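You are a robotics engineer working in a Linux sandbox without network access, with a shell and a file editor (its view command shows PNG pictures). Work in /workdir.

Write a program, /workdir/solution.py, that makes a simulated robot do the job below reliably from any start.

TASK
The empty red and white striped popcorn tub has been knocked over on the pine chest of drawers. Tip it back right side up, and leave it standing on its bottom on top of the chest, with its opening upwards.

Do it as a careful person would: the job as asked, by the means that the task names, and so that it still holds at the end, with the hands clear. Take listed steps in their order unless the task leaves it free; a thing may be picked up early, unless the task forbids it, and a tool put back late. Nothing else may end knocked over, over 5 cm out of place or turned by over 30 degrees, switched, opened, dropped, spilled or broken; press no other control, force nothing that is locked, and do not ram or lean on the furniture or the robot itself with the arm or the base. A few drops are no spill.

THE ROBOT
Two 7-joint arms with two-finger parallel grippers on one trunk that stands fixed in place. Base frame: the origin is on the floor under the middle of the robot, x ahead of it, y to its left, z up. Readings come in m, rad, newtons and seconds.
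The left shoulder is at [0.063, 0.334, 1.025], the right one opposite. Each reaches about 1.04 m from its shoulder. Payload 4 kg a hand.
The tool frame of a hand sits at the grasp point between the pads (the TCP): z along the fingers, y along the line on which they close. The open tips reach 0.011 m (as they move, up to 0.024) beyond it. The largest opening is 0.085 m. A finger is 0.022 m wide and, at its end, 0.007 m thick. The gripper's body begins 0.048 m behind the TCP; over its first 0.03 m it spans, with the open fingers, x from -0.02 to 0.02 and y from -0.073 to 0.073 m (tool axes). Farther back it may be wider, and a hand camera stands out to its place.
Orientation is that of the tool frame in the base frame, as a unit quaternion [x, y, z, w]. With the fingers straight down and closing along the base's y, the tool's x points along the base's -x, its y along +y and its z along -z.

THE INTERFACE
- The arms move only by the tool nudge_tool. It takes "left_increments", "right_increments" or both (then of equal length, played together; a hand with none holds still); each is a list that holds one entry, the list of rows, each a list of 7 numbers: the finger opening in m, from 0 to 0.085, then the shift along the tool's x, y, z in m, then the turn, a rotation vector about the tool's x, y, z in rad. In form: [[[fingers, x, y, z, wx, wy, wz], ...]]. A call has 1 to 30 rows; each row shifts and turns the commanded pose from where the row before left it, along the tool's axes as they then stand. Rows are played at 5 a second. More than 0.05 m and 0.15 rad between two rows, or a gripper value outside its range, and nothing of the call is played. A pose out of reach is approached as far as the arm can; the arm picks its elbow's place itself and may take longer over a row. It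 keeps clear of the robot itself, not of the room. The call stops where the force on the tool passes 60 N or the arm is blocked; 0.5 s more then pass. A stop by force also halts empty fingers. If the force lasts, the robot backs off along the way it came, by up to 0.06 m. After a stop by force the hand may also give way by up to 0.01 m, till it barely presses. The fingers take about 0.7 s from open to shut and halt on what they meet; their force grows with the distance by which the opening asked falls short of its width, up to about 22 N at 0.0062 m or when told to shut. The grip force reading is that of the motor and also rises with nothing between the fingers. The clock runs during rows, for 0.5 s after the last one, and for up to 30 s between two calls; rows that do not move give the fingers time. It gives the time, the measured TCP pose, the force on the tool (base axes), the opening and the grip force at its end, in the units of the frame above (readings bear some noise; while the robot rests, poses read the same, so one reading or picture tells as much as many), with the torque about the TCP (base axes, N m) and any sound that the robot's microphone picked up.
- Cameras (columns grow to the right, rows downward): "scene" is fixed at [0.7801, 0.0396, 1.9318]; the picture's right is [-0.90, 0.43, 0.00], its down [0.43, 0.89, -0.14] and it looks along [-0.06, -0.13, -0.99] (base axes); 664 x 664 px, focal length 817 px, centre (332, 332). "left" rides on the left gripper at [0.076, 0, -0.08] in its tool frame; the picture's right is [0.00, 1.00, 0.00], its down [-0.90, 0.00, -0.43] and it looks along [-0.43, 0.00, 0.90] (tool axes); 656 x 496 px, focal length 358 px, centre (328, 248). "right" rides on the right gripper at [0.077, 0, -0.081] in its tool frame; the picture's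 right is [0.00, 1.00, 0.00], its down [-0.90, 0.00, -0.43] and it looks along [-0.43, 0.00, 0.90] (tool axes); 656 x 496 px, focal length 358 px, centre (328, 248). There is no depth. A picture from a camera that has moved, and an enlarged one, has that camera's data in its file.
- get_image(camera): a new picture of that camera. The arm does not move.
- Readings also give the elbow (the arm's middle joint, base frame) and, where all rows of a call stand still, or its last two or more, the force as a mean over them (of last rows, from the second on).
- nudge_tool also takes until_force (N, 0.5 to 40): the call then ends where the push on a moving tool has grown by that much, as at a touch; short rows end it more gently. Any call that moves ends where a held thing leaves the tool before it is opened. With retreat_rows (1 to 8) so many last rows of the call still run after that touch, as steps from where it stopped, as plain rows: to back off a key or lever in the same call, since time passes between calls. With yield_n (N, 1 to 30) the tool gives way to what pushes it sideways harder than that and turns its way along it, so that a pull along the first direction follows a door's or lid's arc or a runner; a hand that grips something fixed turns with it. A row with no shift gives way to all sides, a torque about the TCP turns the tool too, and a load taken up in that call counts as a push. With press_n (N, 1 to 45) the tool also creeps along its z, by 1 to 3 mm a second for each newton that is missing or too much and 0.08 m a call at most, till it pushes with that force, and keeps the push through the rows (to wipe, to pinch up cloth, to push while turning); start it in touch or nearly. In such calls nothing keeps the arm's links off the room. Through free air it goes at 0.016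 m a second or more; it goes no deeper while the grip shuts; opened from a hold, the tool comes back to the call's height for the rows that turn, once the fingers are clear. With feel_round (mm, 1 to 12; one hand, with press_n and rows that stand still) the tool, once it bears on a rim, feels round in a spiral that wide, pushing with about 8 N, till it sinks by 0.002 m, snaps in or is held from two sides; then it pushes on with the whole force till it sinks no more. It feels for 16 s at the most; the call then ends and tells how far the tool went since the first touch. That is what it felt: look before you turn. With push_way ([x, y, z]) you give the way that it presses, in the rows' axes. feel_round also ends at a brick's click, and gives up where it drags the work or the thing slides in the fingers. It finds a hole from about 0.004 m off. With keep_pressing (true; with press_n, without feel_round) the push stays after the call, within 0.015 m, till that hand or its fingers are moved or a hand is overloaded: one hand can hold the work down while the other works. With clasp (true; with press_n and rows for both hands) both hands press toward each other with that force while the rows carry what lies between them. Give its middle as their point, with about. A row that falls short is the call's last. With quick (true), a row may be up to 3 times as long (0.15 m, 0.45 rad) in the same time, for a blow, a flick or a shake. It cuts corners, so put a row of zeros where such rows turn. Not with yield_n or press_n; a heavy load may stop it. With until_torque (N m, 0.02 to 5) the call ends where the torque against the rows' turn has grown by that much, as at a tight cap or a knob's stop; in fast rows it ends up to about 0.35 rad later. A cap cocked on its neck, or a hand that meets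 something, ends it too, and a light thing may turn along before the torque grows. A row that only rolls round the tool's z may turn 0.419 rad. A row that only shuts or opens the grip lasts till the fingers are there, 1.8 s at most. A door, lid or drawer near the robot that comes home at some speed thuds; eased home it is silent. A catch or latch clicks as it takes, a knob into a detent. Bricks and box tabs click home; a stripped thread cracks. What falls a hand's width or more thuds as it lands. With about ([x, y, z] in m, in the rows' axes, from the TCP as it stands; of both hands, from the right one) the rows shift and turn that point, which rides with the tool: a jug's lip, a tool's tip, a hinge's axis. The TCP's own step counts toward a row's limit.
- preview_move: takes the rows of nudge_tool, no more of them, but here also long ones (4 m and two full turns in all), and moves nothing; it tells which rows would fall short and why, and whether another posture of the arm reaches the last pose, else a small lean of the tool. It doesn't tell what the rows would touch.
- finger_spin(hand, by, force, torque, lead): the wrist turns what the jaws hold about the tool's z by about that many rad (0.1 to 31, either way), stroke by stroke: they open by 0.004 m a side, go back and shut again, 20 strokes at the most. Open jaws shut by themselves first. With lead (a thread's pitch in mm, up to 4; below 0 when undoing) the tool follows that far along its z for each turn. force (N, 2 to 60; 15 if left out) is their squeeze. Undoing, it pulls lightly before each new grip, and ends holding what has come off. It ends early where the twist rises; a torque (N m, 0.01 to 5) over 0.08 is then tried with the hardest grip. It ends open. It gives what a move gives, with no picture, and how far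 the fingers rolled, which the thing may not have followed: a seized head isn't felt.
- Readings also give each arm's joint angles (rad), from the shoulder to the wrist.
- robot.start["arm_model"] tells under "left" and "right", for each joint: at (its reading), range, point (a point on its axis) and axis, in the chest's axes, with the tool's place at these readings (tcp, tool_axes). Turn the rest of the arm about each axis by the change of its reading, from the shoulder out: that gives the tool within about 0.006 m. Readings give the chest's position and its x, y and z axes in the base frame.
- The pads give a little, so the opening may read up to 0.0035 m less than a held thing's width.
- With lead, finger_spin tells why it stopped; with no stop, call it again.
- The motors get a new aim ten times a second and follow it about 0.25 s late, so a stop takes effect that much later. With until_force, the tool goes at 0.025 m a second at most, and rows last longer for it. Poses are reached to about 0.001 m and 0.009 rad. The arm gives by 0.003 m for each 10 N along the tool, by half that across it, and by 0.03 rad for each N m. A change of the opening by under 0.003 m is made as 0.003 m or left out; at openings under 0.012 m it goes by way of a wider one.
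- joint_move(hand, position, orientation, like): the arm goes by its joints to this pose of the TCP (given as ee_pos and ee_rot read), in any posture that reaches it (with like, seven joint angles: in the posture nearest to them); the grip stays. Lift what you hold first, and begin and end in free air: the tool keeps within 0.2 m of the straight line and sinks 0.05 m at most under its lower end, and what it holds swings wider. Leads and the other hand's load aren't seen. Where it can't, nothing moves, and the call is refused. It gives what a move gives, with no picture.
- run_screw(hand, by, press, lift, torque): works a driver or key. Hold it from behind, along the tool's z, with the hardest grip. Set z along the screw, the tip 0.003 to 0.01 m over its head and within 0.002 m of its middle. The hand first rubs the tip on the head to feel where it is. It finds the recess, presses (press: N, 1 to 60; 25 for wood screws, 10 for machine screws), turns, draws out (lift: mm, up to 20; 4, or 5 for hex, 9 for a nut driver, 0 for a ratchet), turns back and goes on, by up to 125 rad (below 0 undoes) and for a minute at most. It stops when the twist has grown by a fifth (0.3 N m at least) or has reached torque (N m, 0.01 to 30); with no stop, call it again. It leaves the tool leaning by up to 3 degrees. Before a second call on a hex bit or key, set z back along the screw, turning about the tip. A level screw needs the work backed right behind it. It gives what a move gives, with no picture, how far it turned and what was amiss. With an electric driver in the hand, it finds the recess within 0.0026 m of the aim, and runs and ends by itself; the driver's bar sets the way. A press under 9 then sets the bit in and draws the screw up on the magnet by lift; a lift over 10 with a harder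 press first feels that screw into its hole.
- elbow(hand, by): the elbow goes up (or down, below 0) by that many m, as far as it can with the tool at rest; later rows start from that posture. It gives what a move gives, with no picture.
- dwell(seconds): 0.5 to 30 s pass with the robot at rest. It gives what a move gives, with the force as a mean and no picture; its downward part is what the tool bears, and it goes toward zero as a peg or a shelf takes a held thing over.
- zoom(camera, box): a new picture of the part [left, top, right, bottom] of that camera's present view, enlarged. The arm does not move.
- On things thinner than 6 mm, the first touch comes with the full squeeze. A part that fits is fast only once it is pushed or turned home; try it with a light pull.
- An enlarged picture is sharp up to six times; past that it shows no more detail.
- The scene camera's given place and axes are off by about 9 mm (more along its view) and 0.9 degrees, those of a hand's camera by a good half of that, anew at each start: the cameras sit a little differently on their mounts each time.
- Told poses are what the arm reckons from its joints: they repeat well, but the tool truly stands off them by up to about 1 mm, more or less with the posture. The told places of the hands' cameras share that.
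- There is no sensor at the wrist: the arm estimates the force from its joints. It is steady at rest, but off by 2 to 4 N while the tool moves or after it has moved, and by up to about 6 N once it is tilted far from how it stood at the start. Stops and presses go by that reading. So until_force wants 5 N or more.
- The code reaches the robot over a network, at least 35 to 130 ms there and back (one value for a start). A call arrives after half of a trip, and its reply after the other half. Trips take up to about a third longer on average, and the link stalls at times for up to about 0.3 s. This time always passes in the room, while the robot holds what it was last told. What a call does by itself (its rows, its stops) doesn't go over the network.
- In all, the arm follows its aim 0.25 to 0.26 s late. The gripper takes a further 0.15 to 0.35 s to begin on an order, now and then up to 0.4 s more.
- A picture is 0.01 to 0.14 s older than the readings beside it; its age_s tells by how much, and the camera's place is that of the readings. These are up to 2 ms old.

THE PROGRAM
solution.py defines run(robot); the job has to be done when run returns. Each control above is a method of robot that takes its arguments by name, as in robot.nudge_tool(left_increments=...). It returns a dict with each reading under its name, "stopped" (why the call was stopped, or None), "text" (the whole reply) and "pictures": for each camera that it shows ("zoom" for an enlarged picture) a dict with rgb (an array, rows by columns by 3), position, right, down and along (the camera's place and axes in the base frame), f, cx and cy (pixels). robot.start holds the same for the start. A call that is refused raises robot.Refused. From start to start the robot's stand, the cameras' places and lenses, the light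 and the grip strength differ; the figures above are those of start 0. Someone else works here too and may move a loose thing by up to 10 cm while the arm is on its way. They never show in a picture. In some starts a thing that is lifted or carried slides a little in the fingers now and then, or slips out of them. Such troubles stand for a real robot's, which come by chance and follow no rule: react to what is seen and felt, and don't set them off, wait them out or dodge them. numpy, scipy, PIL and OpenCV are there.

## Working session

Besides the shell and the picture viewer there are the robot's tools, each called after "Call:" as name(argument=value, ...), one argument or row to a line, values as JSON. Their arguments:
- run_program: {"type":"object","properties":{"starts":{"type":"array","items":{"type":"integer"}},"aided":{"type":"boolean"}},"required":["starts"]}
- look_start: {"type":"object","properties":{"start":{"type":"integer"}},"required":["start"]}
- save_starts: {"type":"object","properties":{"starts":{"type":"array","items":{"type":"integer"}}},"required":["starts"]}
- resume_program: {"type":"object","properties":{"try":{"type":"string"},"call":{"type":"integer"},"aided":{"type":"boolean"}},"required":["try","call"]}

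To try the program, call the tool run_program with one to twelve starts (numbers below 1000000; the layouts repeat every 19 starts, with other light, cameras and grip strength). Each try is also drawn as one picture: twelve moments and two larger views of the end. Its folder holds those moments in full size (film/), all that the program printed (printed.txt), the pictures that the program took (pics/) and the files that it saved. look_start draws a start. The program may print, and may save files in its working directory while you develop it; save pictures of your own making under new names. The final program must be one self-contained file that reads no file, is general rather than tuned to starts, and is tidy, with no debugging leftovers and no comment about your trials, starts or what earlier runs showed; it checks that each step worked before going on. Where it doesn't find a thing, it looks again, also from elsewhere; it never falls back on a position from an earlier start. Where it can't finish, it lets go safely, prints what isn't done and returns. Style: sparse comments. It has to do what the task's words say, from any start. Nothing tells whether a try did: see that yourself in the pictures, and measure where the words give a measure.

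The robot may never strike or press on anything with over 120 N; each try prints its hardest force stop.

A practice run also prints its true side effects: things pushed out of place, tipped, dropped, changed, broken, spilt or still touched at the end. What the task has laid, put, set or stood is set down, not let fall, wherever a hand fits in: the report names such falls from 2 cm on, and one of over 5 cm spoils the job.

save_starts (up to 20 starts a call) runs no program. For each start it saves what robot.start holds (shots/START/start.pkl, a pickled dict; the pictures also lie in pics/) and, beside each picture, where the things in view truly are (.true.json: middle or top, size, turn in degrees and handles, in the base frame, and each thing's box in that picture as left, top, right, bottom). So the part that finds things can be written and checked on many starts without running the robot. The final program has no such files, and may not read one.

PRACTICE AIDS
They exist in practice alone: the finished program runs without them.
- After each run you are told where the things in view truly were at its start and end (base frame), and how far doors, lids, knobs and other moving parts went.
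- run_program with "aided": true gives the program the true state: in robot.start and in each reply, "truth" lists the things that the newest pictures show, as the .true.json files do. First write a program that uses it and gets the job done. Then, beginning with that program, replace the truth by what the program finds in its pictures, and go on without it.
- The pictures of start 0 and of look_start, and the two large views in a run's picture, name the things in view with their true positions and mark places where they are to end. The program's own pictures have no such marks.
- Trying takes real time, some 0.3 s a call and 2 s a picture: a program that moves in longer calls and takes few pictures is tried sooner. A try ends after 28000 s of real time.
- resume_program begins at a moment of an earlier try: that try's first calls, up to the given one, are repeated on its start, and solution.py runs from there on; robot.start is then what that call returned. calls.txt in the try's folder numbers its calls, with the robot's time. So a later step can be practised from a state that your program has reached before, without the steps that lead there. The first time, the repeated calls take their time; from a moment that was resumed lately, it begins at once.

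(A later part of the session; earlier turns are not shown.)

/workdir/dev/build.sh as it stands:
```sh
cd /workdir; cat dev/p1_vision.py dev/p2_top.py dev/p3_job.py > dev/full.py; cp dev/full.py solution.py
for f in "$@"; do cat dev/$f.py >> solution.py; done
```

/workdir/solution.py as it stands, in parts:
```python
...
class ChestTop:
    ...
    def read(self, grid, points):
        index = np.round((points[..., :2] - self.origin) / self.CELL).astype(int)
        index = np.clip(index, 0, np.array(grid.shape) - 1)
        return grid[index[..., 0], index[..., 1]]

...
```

Call:
run_program(
  starts=[401,402,403,404,405,406,407,408],
  aided=true,
)

```text
start 401: the program ran to its end; ended at 54 s after 48 calls; force stops 0; side effects: none; picture: runs/024_start401/film.png
truly, at the start (base frame, m): popcorn tub middle [0.92, -0.077, 0.769], turned -90.0 degrees; pine chest top top [0.922, 0.038, 0.697], turned -90.0 degrees
truly, at the end (base frame, m): popcorn tub middle [0.903, -0.158, 0.765], turned -80.0 degrees; pine chest top top [0.922, 0.038, 0.697], turned -90.0 degrees; maraca middle [0.884, -0.514, 0.999], turned -81.0 degrees; kitchen roll middle [0.92, 0.065, 0.812], turned -90.0 degrees; tealight middle [0.855, -0.08, 0.705], turned -90.0 degrees; ceramic cactus ornament middle [0.885, -0.471, 0.71], turned -90.0 degrees; lamp pull chain middle [0.918, 0.185, 0.954], slid to -0.0 (shut 0.0, open 0.02); maraca middle [0.962, -0.617, 0.999], turned -88.0 degrees; drinking straw middle [0.871, -0.611, 0.763], turned -90.0 degrees; tall glass middle [0.862, -0.61, 0.75], turned -90.0 degrees; table lamp middle [0.922, 0.203, 0.935], turned -90.0 degrees; table lamp shade middle [0.922, 0.219, 1.117], turned to -0.0 degrees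 (shut 0.0, open 360.0); tealight middle [0.985, -0.08, 0.705], turned -90.0 degrees
truly, parts that move: table lamp shade turns from 0 (shut) to 360 (open) degrees: -0 at the start, -0 to -0 on the way, -0 at the end; lamp pull chain slides from 0 (shut) to 20 (open) mm: -0 at the start, -0 to -0 on the way, -0 at the end; top chest drawer slides from 0 (shut) to 190 (open) mm: 0 at the start, 0 to 0 on the way, 0 at the end
harness slip at row 22 0.0 0.0
Setback: the right arm did not get there (harness slip)
The tub stands upright on the chest.

start 402: the program ran to its end; ended at 77 s after 72 calls; force stops 0; side effects: none; picture: runs/024_start402/film.png
truly, at the start (base frame, m): popcorn tub middle [0.87, -0.127, 0.769], turned -90.0 degrees
truly, at the end (base frame, m): popcorn tub middle [0.873, -0.216, 0.765], turned -73.0 degrees; pine chest top top [0.871, -0.012, 0.697], turned -90.0 degrees; tealight middle [0.805, -0.13, 0.705], turned -90.0 degrees; kitchen roll middle [0.87, 0.015, 0.812], turned -90.0 degrees; tealight middle [0.935, -0.13, 0.705], turned -90.0 degrees; ceramic cactus ornament middle [0.835, -0.521, 0.71], turned -90.0 degrees; table lamp middle [0.872, 0.153, 0.935], turned -90.0 degrees; table lamp shade middle [0.872, 0.169, 1.117], turned to -0.0 degrees (shut 0.0, open 360.0)
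truly, parts that move: lamp pull chain slides from 0 (shut) to 20 (open) mm: -0 at the start, -0 to -0 on the way, -0 at the end; table lamp shade turns from 0 (shut) to 360 (open) degrees: -0 at the start, -0 to -0 on the way, -0 at the end; top chest drawer slides from 0 (shut) to 190 (open) mm: 0 at the start, 0 to 0 on the way, 0 at the end
harness slip at row 19 0.02 0.0
Setback: the right arm did not get there (harness slip)
The tub stands upright on the chest.

start 403: the program ran to its end; ended at 56 s after 48 calls; force stops 0; side effects: none; picture: runs/024_start403/film.png
truly, at the start (base frame, m): popcorn tub middle [0.87, -0.027, 0.769], turned -90.0 degrees; pine chest top top [0.872, 0.088, 0.697], turned -90.0 degrees
truly, at the end (base frame, m): popcorn tub middle [0.865, -0.106, 0.765], turned -82.0 degrees; pine chest top top [0.872, 0.088, 0.697], turned -90.0 degrees; maraca middle [0.834, -0.464, 0.999], turned -81.0 degrees; tealight middle [0.805, -0.03, 0.705], turned -90.0 degrees; kitchen roll middle [0.87, 0.115, 0.812], turned -90.0 degrees; ceramic cactus ornament middle [0.835, -0.421, 0.71], turned -90.0 degrees; maraca middle [0.912, -0.567, 0.999], turned -88.0 degrees; drinking straw middle [0.821, -0.561, 0.763], turned -90.0 degrees; tall glass middle [0.812, -0.56, 0.75], turned -90.0 degrees; table lamp middle [0.872, 0.253, 0.935], turned -90.0 degrees; table lamp shade middle [0.872, 0.269, 1.117], turned to -0.0 degrees (shut 0.0, open 360.0); tealight middle [0.935, -0.03, 0.705], turned -90.0 degrees
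truly, parts that move: lamp pull chain slides from 0 (shut) to 20 (open) mm: -0 at the start, -0 to -0 on the way, -0 at the end; table lamp shade turns from 0 (shut) to 360 (open) degrees: -0 at the start, -0 to -0 on the way, -0 at the end; top chest drawer slides from 0 (shut) to 190 (open) mm: 0 at the start, 0 to 0 on the way, 0 at the end
harness slip at row 23 0.02 0.0
Setback: the right arm did not get there (harness slip)
The tub stands upright on the chest.

start 404: the program ran to its end; ended at 82 s after 72 calls; force stops 0; side effects: none; picture: runs/024_start404/film.png
truly, at the start (base frame, m): popcorn tub middle [0.92, -0.077, 0.769], turned -90.0 degrees; pine chest top top [0.922, 0.038, 0.697], turned -90.0 degrees
truly, at the end (base frame, m): popcorn tub middle [0.931, -0.168, 0.765], turned -80.0 degrees; pine chest top top [0.922, 0.038, 0.697], turned -90.0 degrees; maraca middle [0.884, -0.514, 0.999], turned -81.0 degrees; tealight middle [0.855, -0.08, 0.705], turned -90.0 degrees; kitchen roll middle [0.92, 0.065, 0.812], turned -90.0 degrees; lamp pull chain middle [0.918, 0.185, 0.954], slid to -0.0 (shut 0.0, open 0.02); ceramic cactus ornament middle [0.885, -0.471, 0.71], turned -90.0 degrees; tealight middle [0.993, -0.077, 0.705], turned -91.0 degrees; table lamp shade middle [0.922, 0.219, 1.117], turned to -0.0 degrees (shut 0.0, open 360.0); table lamp middle [0.922, 0.203, 0.935], turned -90.0 degrees; maraca middle [0.962, -0.617, 0.999], turned -88.0 degrees
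truly, parts that move: lamp pull chain slides from 0 (shut) to 20 (open) mm: -0 at the start, -0 to -0 on the way, -0 at the end; table lamp shade turns from 0 (shut) to 360 (open) degrees: -0 at the start, -0 to -0 on the way, -0 at the end; top chest drawer slides from 0 (shut) to 190 (open) mm: 0 at the start, 0 to 0 on the way, 0 at the end
harness slip at row 13 0.02 0.0
Setback: the right arm did not get there (harness slip)
The tub stands upright on the chest.

start 405: the program ran to its end; ended at 83 s after 73 calls; force stops 0; side effects: none; picture: runs/024_start405/film.png
truly, at the start (base frame, m): popcorn tub middle [0.87, -0.127, 0.769], turned -90.0 degrees
truly, at the end (base frame, m): popcorn tub middle [0.871, -0.221, 0.765], turned -130.0 degrees; pine chest top top [0.871, -0.012, 0.697], turned -90.0 degrees; tealight middle [0.805, -0.13, 0.705], turned -90.0 degrees; kitchen roll middle [0.87, 0.015, 0.812], turned -90.0 degrees; lamp pull chain middle [0.868, 0.135, 0.954], slid to -0.0 (shut 0.0, open 0.02); tealight middle [0.936, -0.13, 0.705], turned -89.0 degrees; table lamp middle [0.872, 0.153, 0.935], turned -90.0 degrees; table lamp shade middle [0.872, 0.169, 1.117], turned to -0.0 degrees (shut 0.0, open 360.0); maraca middle [0.834, -0.564, 0.999], turned -81.0 degrees; top chest drawer middle [0.822, -0.012, 0.563], slid to 0.0 (shut 0.0, open 0.19)
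truly, parts that move: lamp pull chain slides from 0 (shut) to 20 (open) mm: -0 at the start, -0 to -0 on the way, -0 at the end; table lamp shade turns from 0 (shut) to 360 (open) degrees: -0 at the start, -0 to -0 on the way, -0 at the end; top chest drawer slides from 0 (shut) to 190 (open) mm: 0 at the start, 0 to 0 on the way, 0 at the end
harness slip at row 6 0.02 0.0032
Setback: the right arm did not get there (harness slip)
The tub stands upright on the chest.

start 406: the program ran to its end; ended at 56 s after 48 calls; force stops 0; side effects: none; picture: runs/024_start406/film.png
truly, at the start (base frame, m): popcorn tub middle [0.87, -0.027, 0.769], turned -90.0 degrees; pine chest top top [0.872, 0.088, 0.697], turned -90.0 degrees
truly, at the end (base frame, m): popcorn tub middle [0.866, -0.101, 0.765], turned -81.0 degrees; pine chest top top [0.872, 0.088, 0.697], turned -90.0 degrees; maraca middle [0.834, -0.464, 0.999], turned -81.0 degrees; tealight middle [0.805, -0.03, 0.705], turned -90.0 degrees; kitchen roll middle [0.87, 0.115, 0.812], turned -90.0 degrees; ceramic cactus ornament middle [0.835, -0.421, 0.71], turned -90.0 degrees; lamp pull chain middle [0.868, 0.235, 0.954], slid to -0.0 (shut 0.0, open 0.02); drinking straw middle [0.821, -0.561, 0.763], turned -90.0 degrees; tall glass middle [0.812, -0.56, 0.75], turned -90.0 degrees; table lamp middle [0.872, 0.253, 0.935], turned -90.0 degrees; table lamp shade middle [0.872, 0.269, 1.117], turned to -0.0 degrees (shut 0.0, open 360.0); tealight middle [0.935, -0.03, 0.705], turned -90.0 degrees
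truly, parts that move: lamp pull chain slides from 0 (shut) to 20 (open) mm: -0 at the start, -0 to -0 on the way, -0 at the end; table lamp shade turns from 0 (shut) to 360 (open) degrees: -0 at the start, -0 to -0 on the way, -0 at the end; top chest drawer slides from 0 (shut) to 190 (open) mm: 0 at the start, 0 to 0 on the way, 0 at the end
harness slip at row 22 0.02 0.0
Setback: the right arm did not get there (harness slip)
The tub stands upright on the chest.

start 407: the program ran to its end; ended at 78 s after 67 calls; force stops 0; side effects: none; picture: runs/024_start407/film.png
truly, at the start (base frame, m): popcorn tub middle [0.92, -0.077, 0.769], turned -90.0 degrees
truly, at the end (base frame, m): popcorn tub middle [0.924, -0.166, 0.765], turned -80.0 degrees; pine chest top top [0.922, 0.038, 0.697], turned -90.0 degrees; maraca middle [0.884, -0.514, 0.999], turned -81.0 degrees; tealight middle [0.855, -0.08, 0.705], turned -91.0 degrees; kitchen roll middle [0.92, 0.065, 0.812], turned -90.0 degrees; ceramic cactus ornament middle [0.885, -0.471, 0.71], turned -90.0 degrees; tealight middle [0.985, -0.08, 0.705], turned -90.0 degrees; table lamp shade middle [0.922, 0.219, 1.117], turned to -0.0 degrees (shut 0.0, open 360.0); table lamp middle [0.922, 0.203, 0.935], turned -90.0 degrees
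truly, parts that move: lamp pull chain slides from 0 (shut) to 20 (open) mm: -0 at the start, -0 to -0 on the way, -0 at the end; table lamp shade turns from 0 (shut) to 360 (open) degrees: -0 at the start, -0 to -0 on the way, -0 at the end; top chest drawer slides from 0 (shut) to 190 (open) mm: 0 at the start, 0 to 0 on the way, 0 at the end
harness slip at row 7 0.0 0.0
Setback: the right arm did not get there (harness slip)
The tub stands upright on the chest.

start 408: the program ran to its end; ended at 83 s after 77 calls; force stops 0; side effects: none; picture: runs/024_start408/film.png
truly, at the start (base frame, m): popcorn tub middle [0.87, -0.127, 0.769], turned -90.0 degrees
truly, at the end (base frame, m): popcorn tub middle [0.87, -0.215, 0.765], turned -80.0 degrees; pine chest top top [0.872, -0.012, 0.697], turned -90.0 degrees; tealight middle [0.805, -0.13, 0.705], turned -90.0 degrees; kitchen roll middle [0.87, 0.015, 0.812], turned -90.0 degrees; maraca middle [0.834, -0.564, 0.999], turned -81.0 degrees; lamp pull chain middle [0.868, 0.135, 0.954], slid to -0.0 (shut 0.0, open 0.02); tealight middle [0.936, -0.129, 0.705], turned -90.0 degrees; table lamp middle [0.872, 0.153, 0.935], turned -90.0 degrees; table lamp shade middle [0.872, 0.17, 1.117], turned to -0.0 degrees (shut 0.0, open 360.0); ceramic cactus ornament middle [0.835, -0.521, 0.71], turned -90.0 degrees
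truly, parts that move: lamp pull chain slides from 0 (shut) to 20 (open) mm: -0 at the start, -0 to -0 on the way, -0 at the end; table lamp shade turns from 0 (shut) to 360 (open) degrees: -0 at the start, -0 to -0 on the way, -0 at the end; top chest drawer slides from 0 (shut) to 190 (open) mm: 0 at the start, 0 to 0 on the way, 0 at the end
harness slip at row 17 0.0 0.0
Setback: the right arm did not get there (harness slip)
The tub stands upright on the chest.
```

```bash
cd /workdir && sh dev/build.sh && cp solution.py dev/final_v2.py && grep -cE "_HOOK|truth|open\(|pickle|harness" solution.py; awk 'length > 120' solution.py | wc -l; grep -n "#" solution.py; python - <<'E'
import ast,re
s=open('/workdir/solution.py').read(); t=ast.parse(s)
names=[n.name for n in ast.walk(t) if isinstance(n,(ast.FunctionDef,ast.ClassDef))]+re.findall(r'^([A-Z_]+) =',s,re.M)+re.findall(r'self\.(\w+)',s)
print([n for n in set(names) if len(re.findall(r'\b'+n+r'\b',s))<2])
import glob
from PIL import Image, ImageDraw
ds=sorted(glob.glob('/workdir/runs/023_start*'))+sorted(glob.glob('/workdir/runs/024_start*'))
W=Image.new('RGB',(5*250,4*250))
for i,d in enumerate(ds):
    im=Image.open(sorted(glob.glob(d+'/film/*.png'))[-1]).convert('RGB'); w,h=im.size
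    im=im.crop(((w-h)//2,0,(w+h)//2,h)).resize((248,248),Image.LANCZOS); ImageDraw.Draw(im).text((4,4),d.split('/')[-1],fill=(255,255,0)); W.paste(im,(i%5*250,i//5*250))
W.save('/workdir/v/s.png')
E
```

```text
0
0
14:# The tub: a tapered wall with a rolled rim, in metres.
23:CREAM = np.array([1.13, 1.0, 0.82])  # the pale stripes' colour
25:# Expected mounting error of each camera: shift (m) and turn (rad) along its own axes.
30:# The pinch on the rim: one finger inside, one outside, the hand leaning along the rim.
39:# The hand and wrist as spheres in the tool frame: x, y, z, radius.
632:    # Looking
733:    # Planning
775:    # Acting
['run']
```

View /workdir/v/s.png

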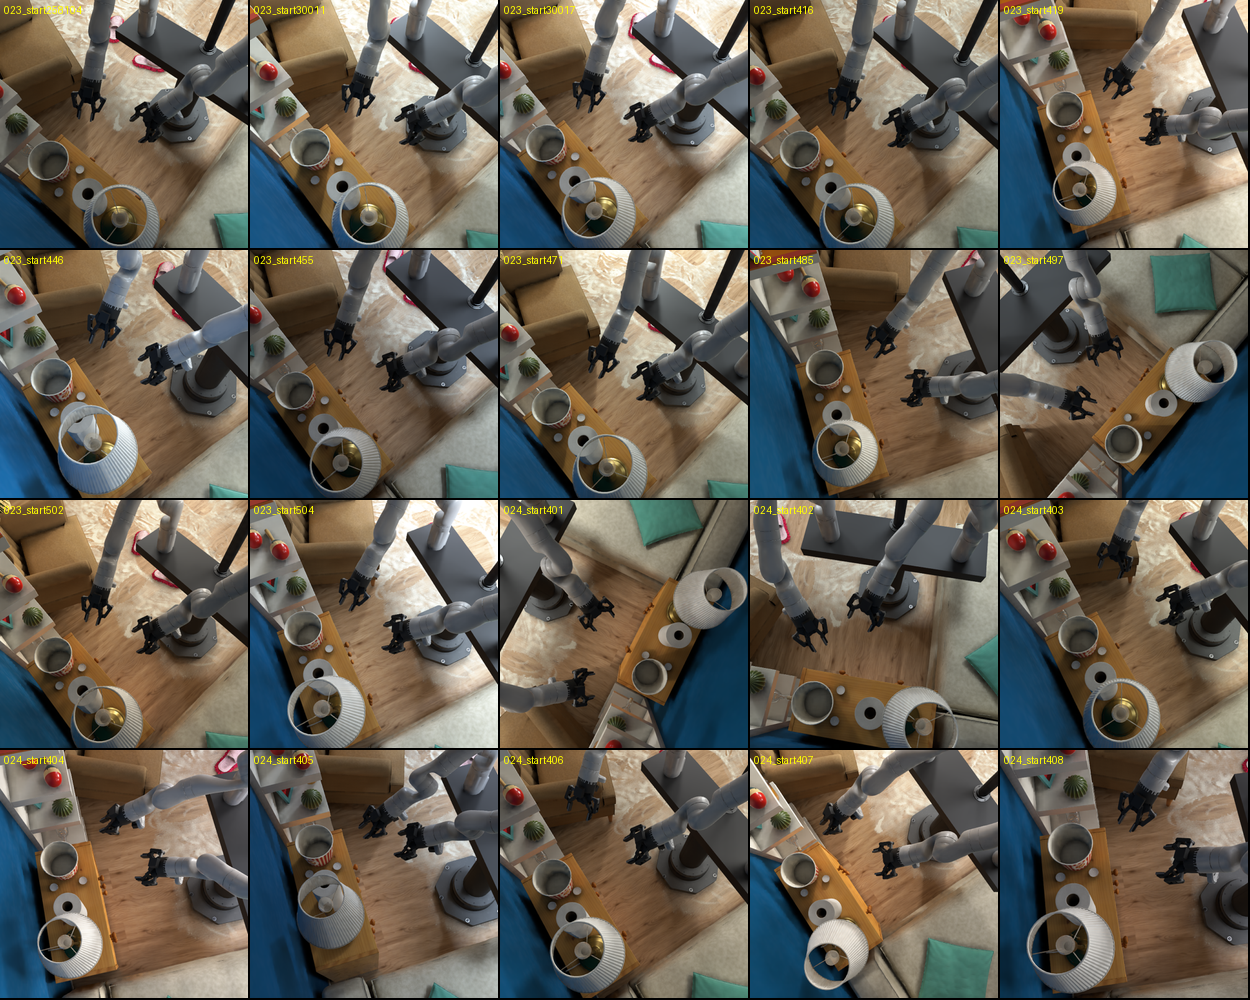

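Call:
run_program(
  starts=[7351,18462,49573,120684,231795,342806,453917,564028,675139,786240,897351,908462],
)

```text
start 7351: the program ran to its end; ended at 54 s after 47 calls; force stops 0; side effects: none; picture: runs/025_start7351/film.png
truly, at the start (base frame, m): popcorn tub middle [0.87, -0.027, 0.769], turned -90.0 degrees; pine chest top top [0.872, 0.088, 0.697], turned -90.0 degrees
truly, at the end (base frame, m): popcorn tub middle [0.875, -0.122, 0.765], turned -86.0 degrees; pine chest top top [0.872, 0.088, 0.697], turned -90.0 degrees; tealight middle [0.805, -0.03, 0.705], turned -90.0 degrees; lamp pull chain middle [0.868, 0.235, 0.954], slid to -0.0 (shut 0.0, open 0.02); kitchen roll middle [0.87, 0.115, 0.812], turned -90.0 degrees; table lamp middle [0.872, 0.253, 0.935], turned -90.0 degrees; maraca middle [0.834, -0.464, 0.999], turned -81.0 degrees; tealight middle [0.935, -0.03, 0.705], turned -90.0 degrees; table lamp shade middle [0.872, 0.269, 1.117], turned to -0.0 degrees (shut 0.0, open 360.0); ceramic cactus ornament middle [0.835, -0.421, 0.71], turned -90.0 degrees; top chest drawer middle [0.822, 0.088, 0.563], slid to 0.0 (shut 0.0, open 0.19)
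truly, parts that move: lamp pull chain slides from 0 (shut) to 20 (open) mm: -0 at the start, -0 to -0 on the way, -0 at the end; table lamp shade turns from 0 (shut) to 360 (open) degrees: -0 at the start, -0 to -0 on the way, -0 at the end; top chest drawer slides from 0 (shut) to 190 (open) mm: 0 at the start, 0 to 0 on the way, 0 at the end
The tub stands upright on the chest.

start 18462: the program ran to its end; ended at 52 s after 47 calls; force stops 0; side effects: none; picture: runs/025_start18462/film.png
truly, at the start (base frame, m): popcorn tub middle [0.87, -0.027, 0.769], turned -90.0 degrees; pine chest top top [0.872, 0.088, 0.697], turned -90.0 degrees
truly, at the end (base frame, m): popcorn tub middle [0.866, -0.125, 0.765], turned -85.0 degrees; pine chest top top [0.872, 0.088, 0.697], turned -90.0 degrees; tealight middle [0.805, -0.03, 0.705], turned -90.0 degrees; lamp pull chain middle [0.868, 0.235, 0.954], slid to -0.0 (shut 0.0, open 0.02); kitchen roll middle [0.87, 0.115, 0.812], turned -90.0 degrees; table lamp middle [0.872, 0.253, 0.935], turned -90.0 degrees; maraca middle [0.834, -0.464, 0.999], turned -81.0 degrees; table lamp shade middle [0.872, 0.269, 1.117], turned to -0.0 degrees (shut 0.0, open 360.0); tealight middle [0.935, -0.03, 0.705], turned -90.0 degrees; ceramic cactus ornament middle [0.835, -0.421, 0.71], turned -90.0 degrees
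truly, parts that move: table lamp shade turns from 0 (shut) to 360 (open) degrees: -0 at the start, -0 to -0 on the way, -0 at the end; lamp pull chain slides from 0 (shut) to 20 (open) mm: -0 at the start, -0 to -0 on the way, -0 at the end; top chest drawer slides from 0 (shut) to 190 (open) mm: 0 at the start, 0 to 0 on the way, 0 at the end
The tub stands upright on the chest.

start 49573: the program ran to its end; ended at 52 s after 47 calls; force stops 0; side effects: none; picture: runs/025_start49573/film.png
truly, at the start (base frame, m): popcorn tub middle [0.92, -0.077, 0.769], turned -90.0 degrees; pine chest top top [0.922, 0.038, 0.697], turned -90.0 degrees
truly, at the end (base frame, m): popcorn tub middle [0.922, -0.17, 0.765], turned -87.0 degrees; pine chest top top [0.922, 0.038, 0.697], turned -90.0 degrees; tealight middle [0.855, -0.08, 0.705], turned -90.0 degrees; lamp pull chain middle [0.918, 0.185, 0.954], slid to -0.0 (shut 0.0, open 0.02); kitchen roll middle [0.92, 0.065, 0.812], turned -90.0 degrees; table lamp middle [0.922, 0.203, 0.935], turned -90.0 degrees; tealight middle [0.985, -0.08, 0.705], turned -90.0 degrees; maraca middle [0.884, -0.514, 0.999], turned -81.0 degrees; table lamp shade middle [0.922, 0.219, 1.117], turned to -0.0 degrees (shut 0.0, open 360.0); ceramic cactus ornament middle [0.885, -0.471, 0.71], turned -90.0 degrees
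truly, parts that move: lamp pull chain slides from 0 (shut) to 20 (open) mm: -0 at the start, -0 to -0 on the way, -0 at the end; table lamp shade turns from 0 (shut) to 360 (open) degrees: -0 at the start, -0 to -0 on the way, -0 at the end; top chest drawer slides from 0 (shut) to 190 (open) mm: 0 at the start, 0 to 0 on the way, 0 at the end
The tub stands upright on the chest.

start 120684: the program ran to its end; ended at 51 s after 47 calls; force stops 0; side effects: none; picture: runs/025_start120684/film.png
truly, at the start (base frame, m): popcorn tub middle [0.87, -0.027, 0.769], turned -90.0 degrees; pine chest top top [0.872, 0.088, 0.697], turned -90.0 degrees
truly, at the end (base frame, m): popcorn tub middle [0.871, -0.121, 0.765], turned -87.0 degrees; pine chest top top [0.872, 0.088, 0.697], turned -90.0 degrees; tealight middle [0.805, -0.03, 0.705], turned -90.0 degrees; kitchen roll middle [0.87, 0.115, 0.812], turned -90.0 degrees; lamp pull chain middle [0.868, 0.235, 0.954], slid to -0.0 (shut 0.0, open 0.02); table lamp middle [0.872, 0.253, 0.935], turned -90.0 degrees; tealight middle [0.935, -0.03, 0.705], turned -90.0 degrees; maraca middle [0.834, -0.464, 0.999], turned -81.0 degrees; table lamp shade middle [0.872, 0.27, 1.117], turned to -0.0 degrees (shut 0.0, open 360.0); ceramic cactus ornament middle [0.835, -0.421, 0.71], turned -90.0 degrees; top chest drawer middle [0.822, 0.088, 0.563], slid to 0.0 (shut 0.0, open 0.19)
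truly, parts that move: lamp pull chain slides from 0 (shut) to 20 (open) mm: -0 at the start, -0 to -0 on the way, -0 at the end; table lamp shade turns from 0 (shut) to 360 (open) degrees: -0 at the start, -0 to -0 on the way, -0 at the end; top chest drawer slides from 0 (shut) to 190 (open) mm: 0 at the start, 0 to 0 on the way, 0 at the end
The tub stands upright on the chest.

start 231795: the program ran to its end; ended at 51 s after 47 calls; force stops 0; side effects: none; picture: runs/025_start231795/film.png
truly, at the start (base frame, m): popcorn tub middle [0.92, -0.077, 0.769], turned -90.0 degrees; pine chest top top [0.922, 0.038, 0.697], turned -90.0 degrees
truly, at the end (base frame, m): popcorn tub middle [0.924, -0.17, 0.765], turned -88.0 degrees; pine chest top top [0.922, 0.038, 0.697], turned -90.0 degrees; tealight middle [0.855, -0.08, 0.705], turned -90.0 degrees; lamp pull chain middle [0.918, 0.185, 0.954], slid to -0.0 (shut 0.0, open 0.02); kitchen roll middle [0.92, 0.065, 0.812], turned -90.0 degrees; table lamp middle [0.922, 0.203, 0.935], turned -90.0 degrees; table lamp shade middle [0.922, 0.219, 1.117], turned to -0.0 degrees (shut 0.0, open 360.0); tealight middle [0.985, -0.08, 0.705], turned -90.0 degrees; maraca middle [0.884, -0.514, 0.999], turned -81.0 degrees; ceramic cactus ornament middle [0.885, -0.471, 0.71], turned -90.0 degrees
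truly, parts that move: table lamp shade turns from 0 (shut) to 360 (open) degrees: -0 at the start, -0 to -0 on the way, -0 at the end; lamp pull chain slides from 0 (shut) to 20 (open) mm: -0 at the start, -0 to -0 on the way, -0 at the end; top chest drawer slides from 0 (shut) to 190 (open) mm: 0 at the start, 0 to 0 on the way, 0 at the end
The tub stands upright on the chest.

start 342806: the program ran to its end; ended at 53 s after 47 calls; force stops 0; side effects: none; picture: runs/025_start342806/film.png
truly, at the start (base frame, m): popcorn tub middle [0.92, -0.077, 0.769], turned -90.0 degrees; pine chest top top [0.922, 0.038, 0.697], turned -90.0 degrees
truly, at the end (base frame, m): popcorn tub middle [0.926, -0.173, 0.765], turned -87.0 degrees; pine chest top top [0.922, 0.038, 0.697], turned -90.0 degrees; tealight middle [0.855, -0.08, 0.705], turned -90.0 degrees; lamp pull chain middle [0.918, 0.185, 0.954], slid to -0.0 (shut 0.0, open 0.02); kitchen roll middle [0.92, 0.065, 0.812], turned -90.0 degrees; table lamp middle [0.922, 0.203, 0.935], turned -90.0 degrees; tealight middle [0.985, -0.08, 0.705], turned -90.0 degrees; maraca middle [0.884, -0.514, 0.999], turned -81.0 degrees; table lamp shade middle [0.922, 0.219, 1.117], turned to -0.0 degrees (shut 0.0, open 360.0); ceramic cactus ornament middle [0.885, -0.471, 0.71], turned -90.0 degrees
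truly, parts that move: lamp pull chain slides from 0 (shut) to 20 (open) mm: -0 at the start, -0 to -0 on the way, -0 at the end; table lamp shade turns from 0 (shut) to 360 (open) degrees: -0 at the start, -0 to -0 on the way, -0 at the end; top chest drawer slides from 0 (shut) to 190 (open) mm: 0 at the start, 0 to 0 on the way, 0 at the end
The tub stands upright on the chest.

start 453917: the program ran to its end; ended at 52 s after 47 calls; force stops 0; side effects: none; picture: runs/025_start453917/film.png
truly, at the start (base frame, m): popcorn tub middle [0.87, -0.027, 0.769], turned -90.0 degrees; pine chest top top [0.872, 0.088, 0.697], turned -90.0 degrees
truly, at the end (base frame, m): popcorn tub middle [0.857, -0.13, 0.765], turned -86.0 degrees; pine chest top top [0.872, 0.088, 0.697], turned -90.0 degrees; tealight middle [0.805, -0.03, 0.705], turned -90.0 degrees; lamp pull chain middle [0.868, 0.235, 0.954], slid to -0.0 (shut 0.0, open 0.02); kitchen roll middle [0.87, 0.115, 0.812], turned -90.0 degrees; table lamp middle [0.872, 0.253, 0.935], turned -90.0 degrees; maraca middle [0.834, -0.464, 0.999], turned -81.0 degrees; table lamp shade middle [0.872, 0.269, 1.117], turned to -0.0 degrees (shut 0.0, open 360.0); tealight middle [0.935, -0.03, 0.705], turned -90.0 degrees; ceramic cactus ornament middle [0.835, -0.421, 0.71], turned -90.0 degrees
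truly, parts that move: lamp pull chain slides from 0 (shut) to 20 (open) mm: -0 at the start, -0 to -0 on the way, -0 at the end; table lamp shade turns from 0 (shut) to 360 (open) degrees: -0 at the start, -0 to -0 on the way, -0 at the end; top chest drawer slides from 0 (shut) to 190 (open) mm: 0 at the start, 0 to 0 on the way, 0 at the end
The tub stands upright on the chest.

start 564028: the program ran to its end; ended at 52 s after 47 calls; force stops 0; side effects: none; picture: runs/025_start564028/film.png
truly, at the start (base frame, m): popcorn tub middle [0.87, -0.027, 0.769], turned -90.0 degrees
truly, at the end (base frame, m): popcorn tub middle [0.873, -0.118, 0.765], turned -86.0 degrees; pine chest top top [0.872, 0.088, 0.697], turned -90.0 degrees; tealight middle [0.805, -0.03, 0.705], turned -90.0 degrees; lamp pull chain middle [0.868, 0.235, 0.954], slid to -0.0 (shut 0.0, open 0.02); kitchen roll middle [0.87, 0.115, 0.812], turned -90.0 degrees; table lamp middle [0.872, 0.253, 0.935], turned -90.0 degrees; table lamp shade middle [0.872, 0.269, 1.117], turned to -0.0 degrees (shut 0.0, open 360.0); tealight middle [0.935, -0.03, 0.705], turned -90.0 degrees; maraca middle [0.834, -0.464, 0.999], turned -81.0 degrees; ceramic cactus ornament middle [0.835, -0.421, 0.71], turned -90.0 degrees
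truly, parts that move: lamp pull chain slides from 0 (shut) to 20 (open) mm: -0 at the start, -0 to -0 on the way, -0 at the end; table lamp shade turns from 0 (shut) to 360 (open) degrees: -0 at the start, -0 to -0 on the way, -0 at the end; top chest drawer slides from 0 (shut) to 190 (open) mm: 0 at the start, 0 to 0 on the way, 0 at the end
The tub stands upright on the chest.

start 675139: the program ran to its end; ended at 53 s after 47 calls; force stops 0; side effects: none; picture: runs/025_start675139/film.png
truly, at the start (base frame, m): popcorn tub middle [0.87, -0.127, 0.769], turned -90.0 degrees
truly, at the end (base frame, m): popcorn tub middle [0.874, -0.221, 0.765], turned -86.0 degrees; pine chest top top [0.871, -0.012, 0.697], turned -90.0 degrees; tealight middle [0.805, -0.13, 0.705], turned -90.0 degrees; kitchen roll middle [0.87, 0.015, 0.812], turned -90.0 degrees; lamp pull chain middle [0.868, 0.135, 0.954], slid to -0.0 (shut 0.0, open 0.02); table lamp middle [0.872, 0.153, 0.935], turned -90.0 degrees; tealight middle [0.935, -0.13, 0.705], turned -90.0 degrees; maraca middle [0.834, -0.564, 0.999], turned -81.0 degrees; table lamp shade middle [0.872, 0.169, 1.117], turned to -0.0 degrees (shut 0.0, open 360.0); ceramic cactus ornament middle [0.835, -0.521, 0.71], turned -90.0 degrees; top chest drawer middle [0.822, -0.012, 0.563], slid to 0.0 (shut 0.0, open 0.19)
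truly, parts that move: lamp pull chain slides from 0 (shut) to 20 (open) mm: -0 at the start, -0 to -0 on the way, -0 at the end; table lamp shade turns from 0 (shut) to 360 (open) degrees: -0 at the start, -0 to -0 on the way, -0 at the end; top chest drawer slides from 0 (shut) to 190 (open) mm: 0 at the start, 0 to 0 on the way, 0 at the end
The tub stands upright on the chest.

start 786240: the program ran to its end; ended at 54 s after 47 calls; force stops 0; side effects: none; picture: runs/025_start786240/film.png
truly, at the start (base frame, m): popcorn tub middle [0.87, -0.027, 0.769], turned -90.0 degrees; pine chest top top [0.872, 0.088, 0.697], turned -90.0 degrees
truly, at the end (base frame, m): popcorn tub middle [0.87, -0.122, 0.765], turned -88.0 degrees; pine chest top top [0.872, 0.088, 0.697], turned -90.0 degrees; tealight middle [0.805, -0.03, 0.705], turned -90.0 degrees; lamp pull chain middle [0.868, 0.235, 0.954], slid to -0.0 (shut 0.0, open 0.02); kitchen roll middle [0.87, 0.115, 0.812], turned -90.0 degrees; table lamp middle [0.872, 0.253, 0.935], turned -90.0 degrees; tealight middle [0.935, -0.03, 0.705], turned -90.0 degrees; maraca middle [0.834, -0.464, 0.999], turned -81.0 degrees; table lamp shade middle [0.872, 0.27, 1.117], turned to -0.0 degrees (shut 0.0, open 360.0); ceramic cactus ornament middle [0.835, -0.421, 0.71], turned -90.0 degrees
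truly, parts that move: lamp pull chain slides from 0 (shut) to 20 (open) mm: -0 at the start, -0 to -0 on the way, -0 at the end; table lamp shade turns from 0 (shut) to 360 (open) degrees: -0 at the start, -0 to -0 on the way, -0 at the end; top chest drawer slides from 0 (shut) to 190 (open) mm: 0 at the start, 0 to 0 on the way, 0 at the end
The tub stands upright on the chest.

start 897351: the program ran to its end; ended at 52 s after 46 calls; force stops 0; side effects: none; picture: runs/025_start897351/film.png
truly, at the start (base frame, m): popcorn tub middle [0.87, -0.127, 0.769], turned -90.0 degrees
truly, at the end (base frame, m): popcorn tub middle [0.878, -0.213, 0.765], turned -90.0 degrees; pine chest top top [0.871, -0.012, 0.697], turned -90.0 degrees; tealight middle [0.805, -0.13, 0.705], turned -90.0 degrees; kitchen roll middle [0.87, 0.015, 0.812], turned -90.0 degrees; lamp pull chain middle [0.868, 0.135, 0.954], slid to -0.0 (shut 0.0, open 0.02); table lamp middle [0.872, 0.153, 0.935], turned -90.0 degrees; tealight middle [0.935, -0.13, 0.705], turned -90.0 degrees; table lamp shade middle [0.872, 0.169, 1.117], turned to -0.0 degrees (shut 0.0, open 360.0); maraca middle [0.834, -0.564, 0.999], turned -81.0 degrees; top chest drawer middle [0.822, -0.012, 0.563], slid to 0.0 (shut 0.0, open 0.19)
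truly, parts that move: lamp pull chain slides from 0 (shut) to 20 (open) mm: -0 at the start, -0 to -0 on the way, -0 at the end; table lamp shade turns from 0 (shut) to 360 (open) degrees: -0 at the start, -0 to -0 on the way, -0 at the end; top chest drawer slides from 0 (shut) to 190 (open) mm: 0 at the start, 0 to 0 on the way, 0 at the end
The tub stands upright on the chest.

start 908462: the program ran to its end; ended at 55 s after 47 calls; force stops 0; side effects: none; picture: runs/025_start908462/film.png
truly, at the start (base frame, m): popcorn tub middle [0.87, -0.027, 0.769], turned -90.0 degrees; pine chest top top [0.872, 0.088, 0.697], turned -90.0 degrees
truly, at the end (base frame, m): popcorn tub middle [0.874, -0.123, 0.765], turned -87.0 degrees; pine chest top top [0.872, 0.088, 0.697], turned -90.0 degrees; tealight middle [0.805, -0.03, 0.705], turned -90.0 degrees; kitchen roll middle [0.87, 0.115, 0.812], turned -90.0 degrees; lamp pull chain middle [0.868, 0.235, 0.954], slid to -0.0 (shut 0.0, open 0.02); table lamp middle [0.872, 0.253, 0.935], turned -90.0 degrees; table lamp shade middle [0.872, 0.269, 1.117], turned to -0.0 degrees (shut 0.0, open 360.0); maraca middle [0.834, -0.464, 0.999], turned -81.0 degrees; tealight middle [0.935, -0.03, 0.705], turned -90.0 degrees; ceramic cactus ornament middle [0.835, -0.421, 0.71], turned -90.0 degrees; top chest drawer middle [0.822, 0.088, 0.563], slid to 0.0 (shut 0.0, open 0.19)
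truly, parts that move: lamp pull chain slides from 0 (shut) to 20 (open) mm: -0 at the start, -0 to -0 on the way, -0 at the end; table lamp shade turns from 0 (shut) to 360 (open) degrees: -0 at the start, -0 to -0 on the way, -0 at the end; top chest drawer slides from 0 (shut) to 190 (open) mm: 0 at the start, 0 to 0 on the way, 0 at the end
The tub stands upright on the chest.
```

```bash
cd /workdir && cmp solution.py runs/025_start7351/solution.py && echo same; python - <<'E'
import glob
from PIL import Image, ImageDraw
ds=sorted(glob.glob('/workdir/runs/025_start*'))
W=Image.new('RGB',(6*230,2*405))
for i,d in enumerate(ds):
    im=Image.open(sorted(glob.glob(d+'/film/*.png'))[-1]).convert('RGB'); w,h=im.size
    im=im.crop(((w-h)//2,0,(w+h)//2,h)).resize((228,228),Image.LANCZOS); ImageDraw.Draw(im).text((4,4),d.split('start')[-1],fill=(255,255,0)); W.paste(im,(i%6*230,i//6*405))
    r=Image.open(sorted(glob.glob(d+'/pics/*_right.png'))[-2]).convert('RGB').crop((178,200,478,427)).resize((228,172),Image.LANCZOS); W.paste(r,(i%6*230,i//6*405+230))
W.save('/workdir/v/s.png')
E
```

```text
same
```

View /workdir/v/s.png

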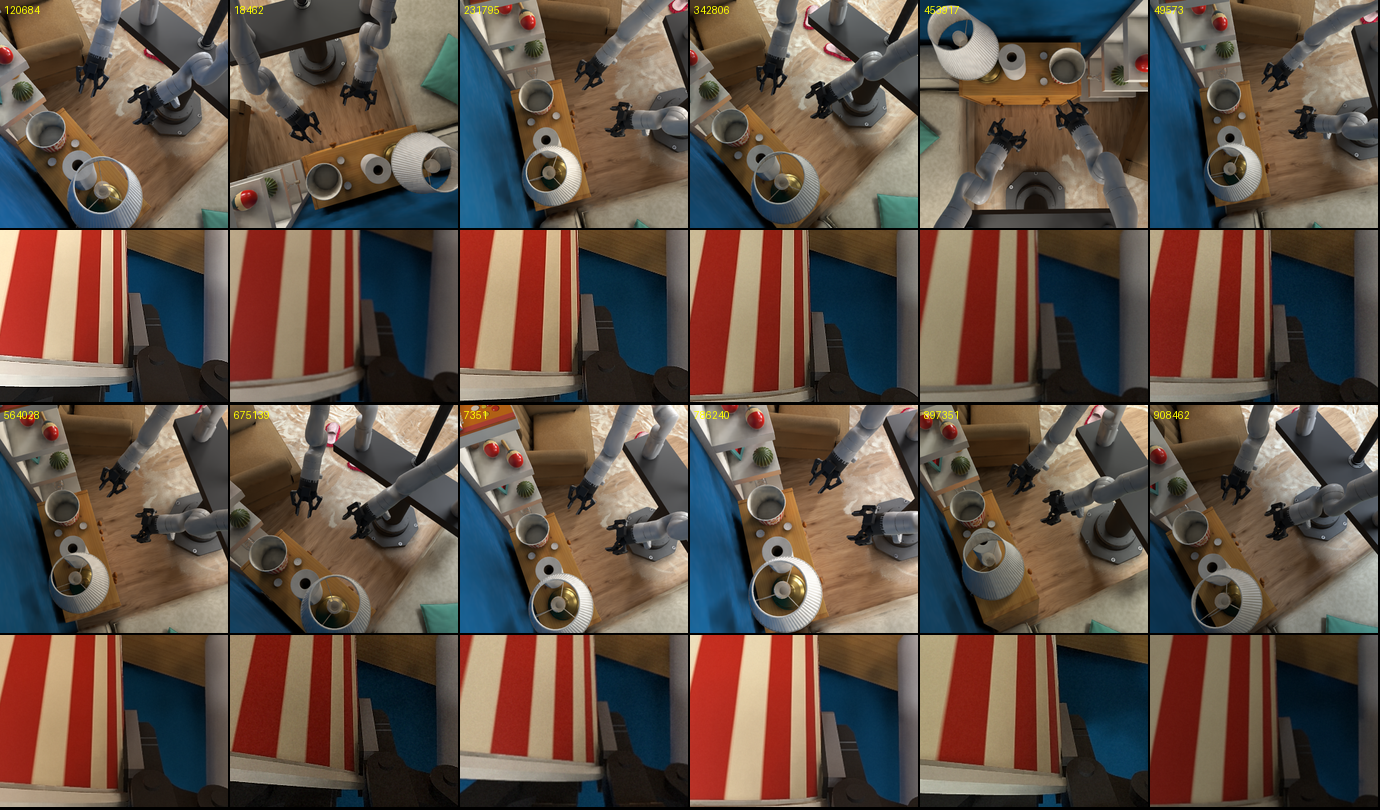

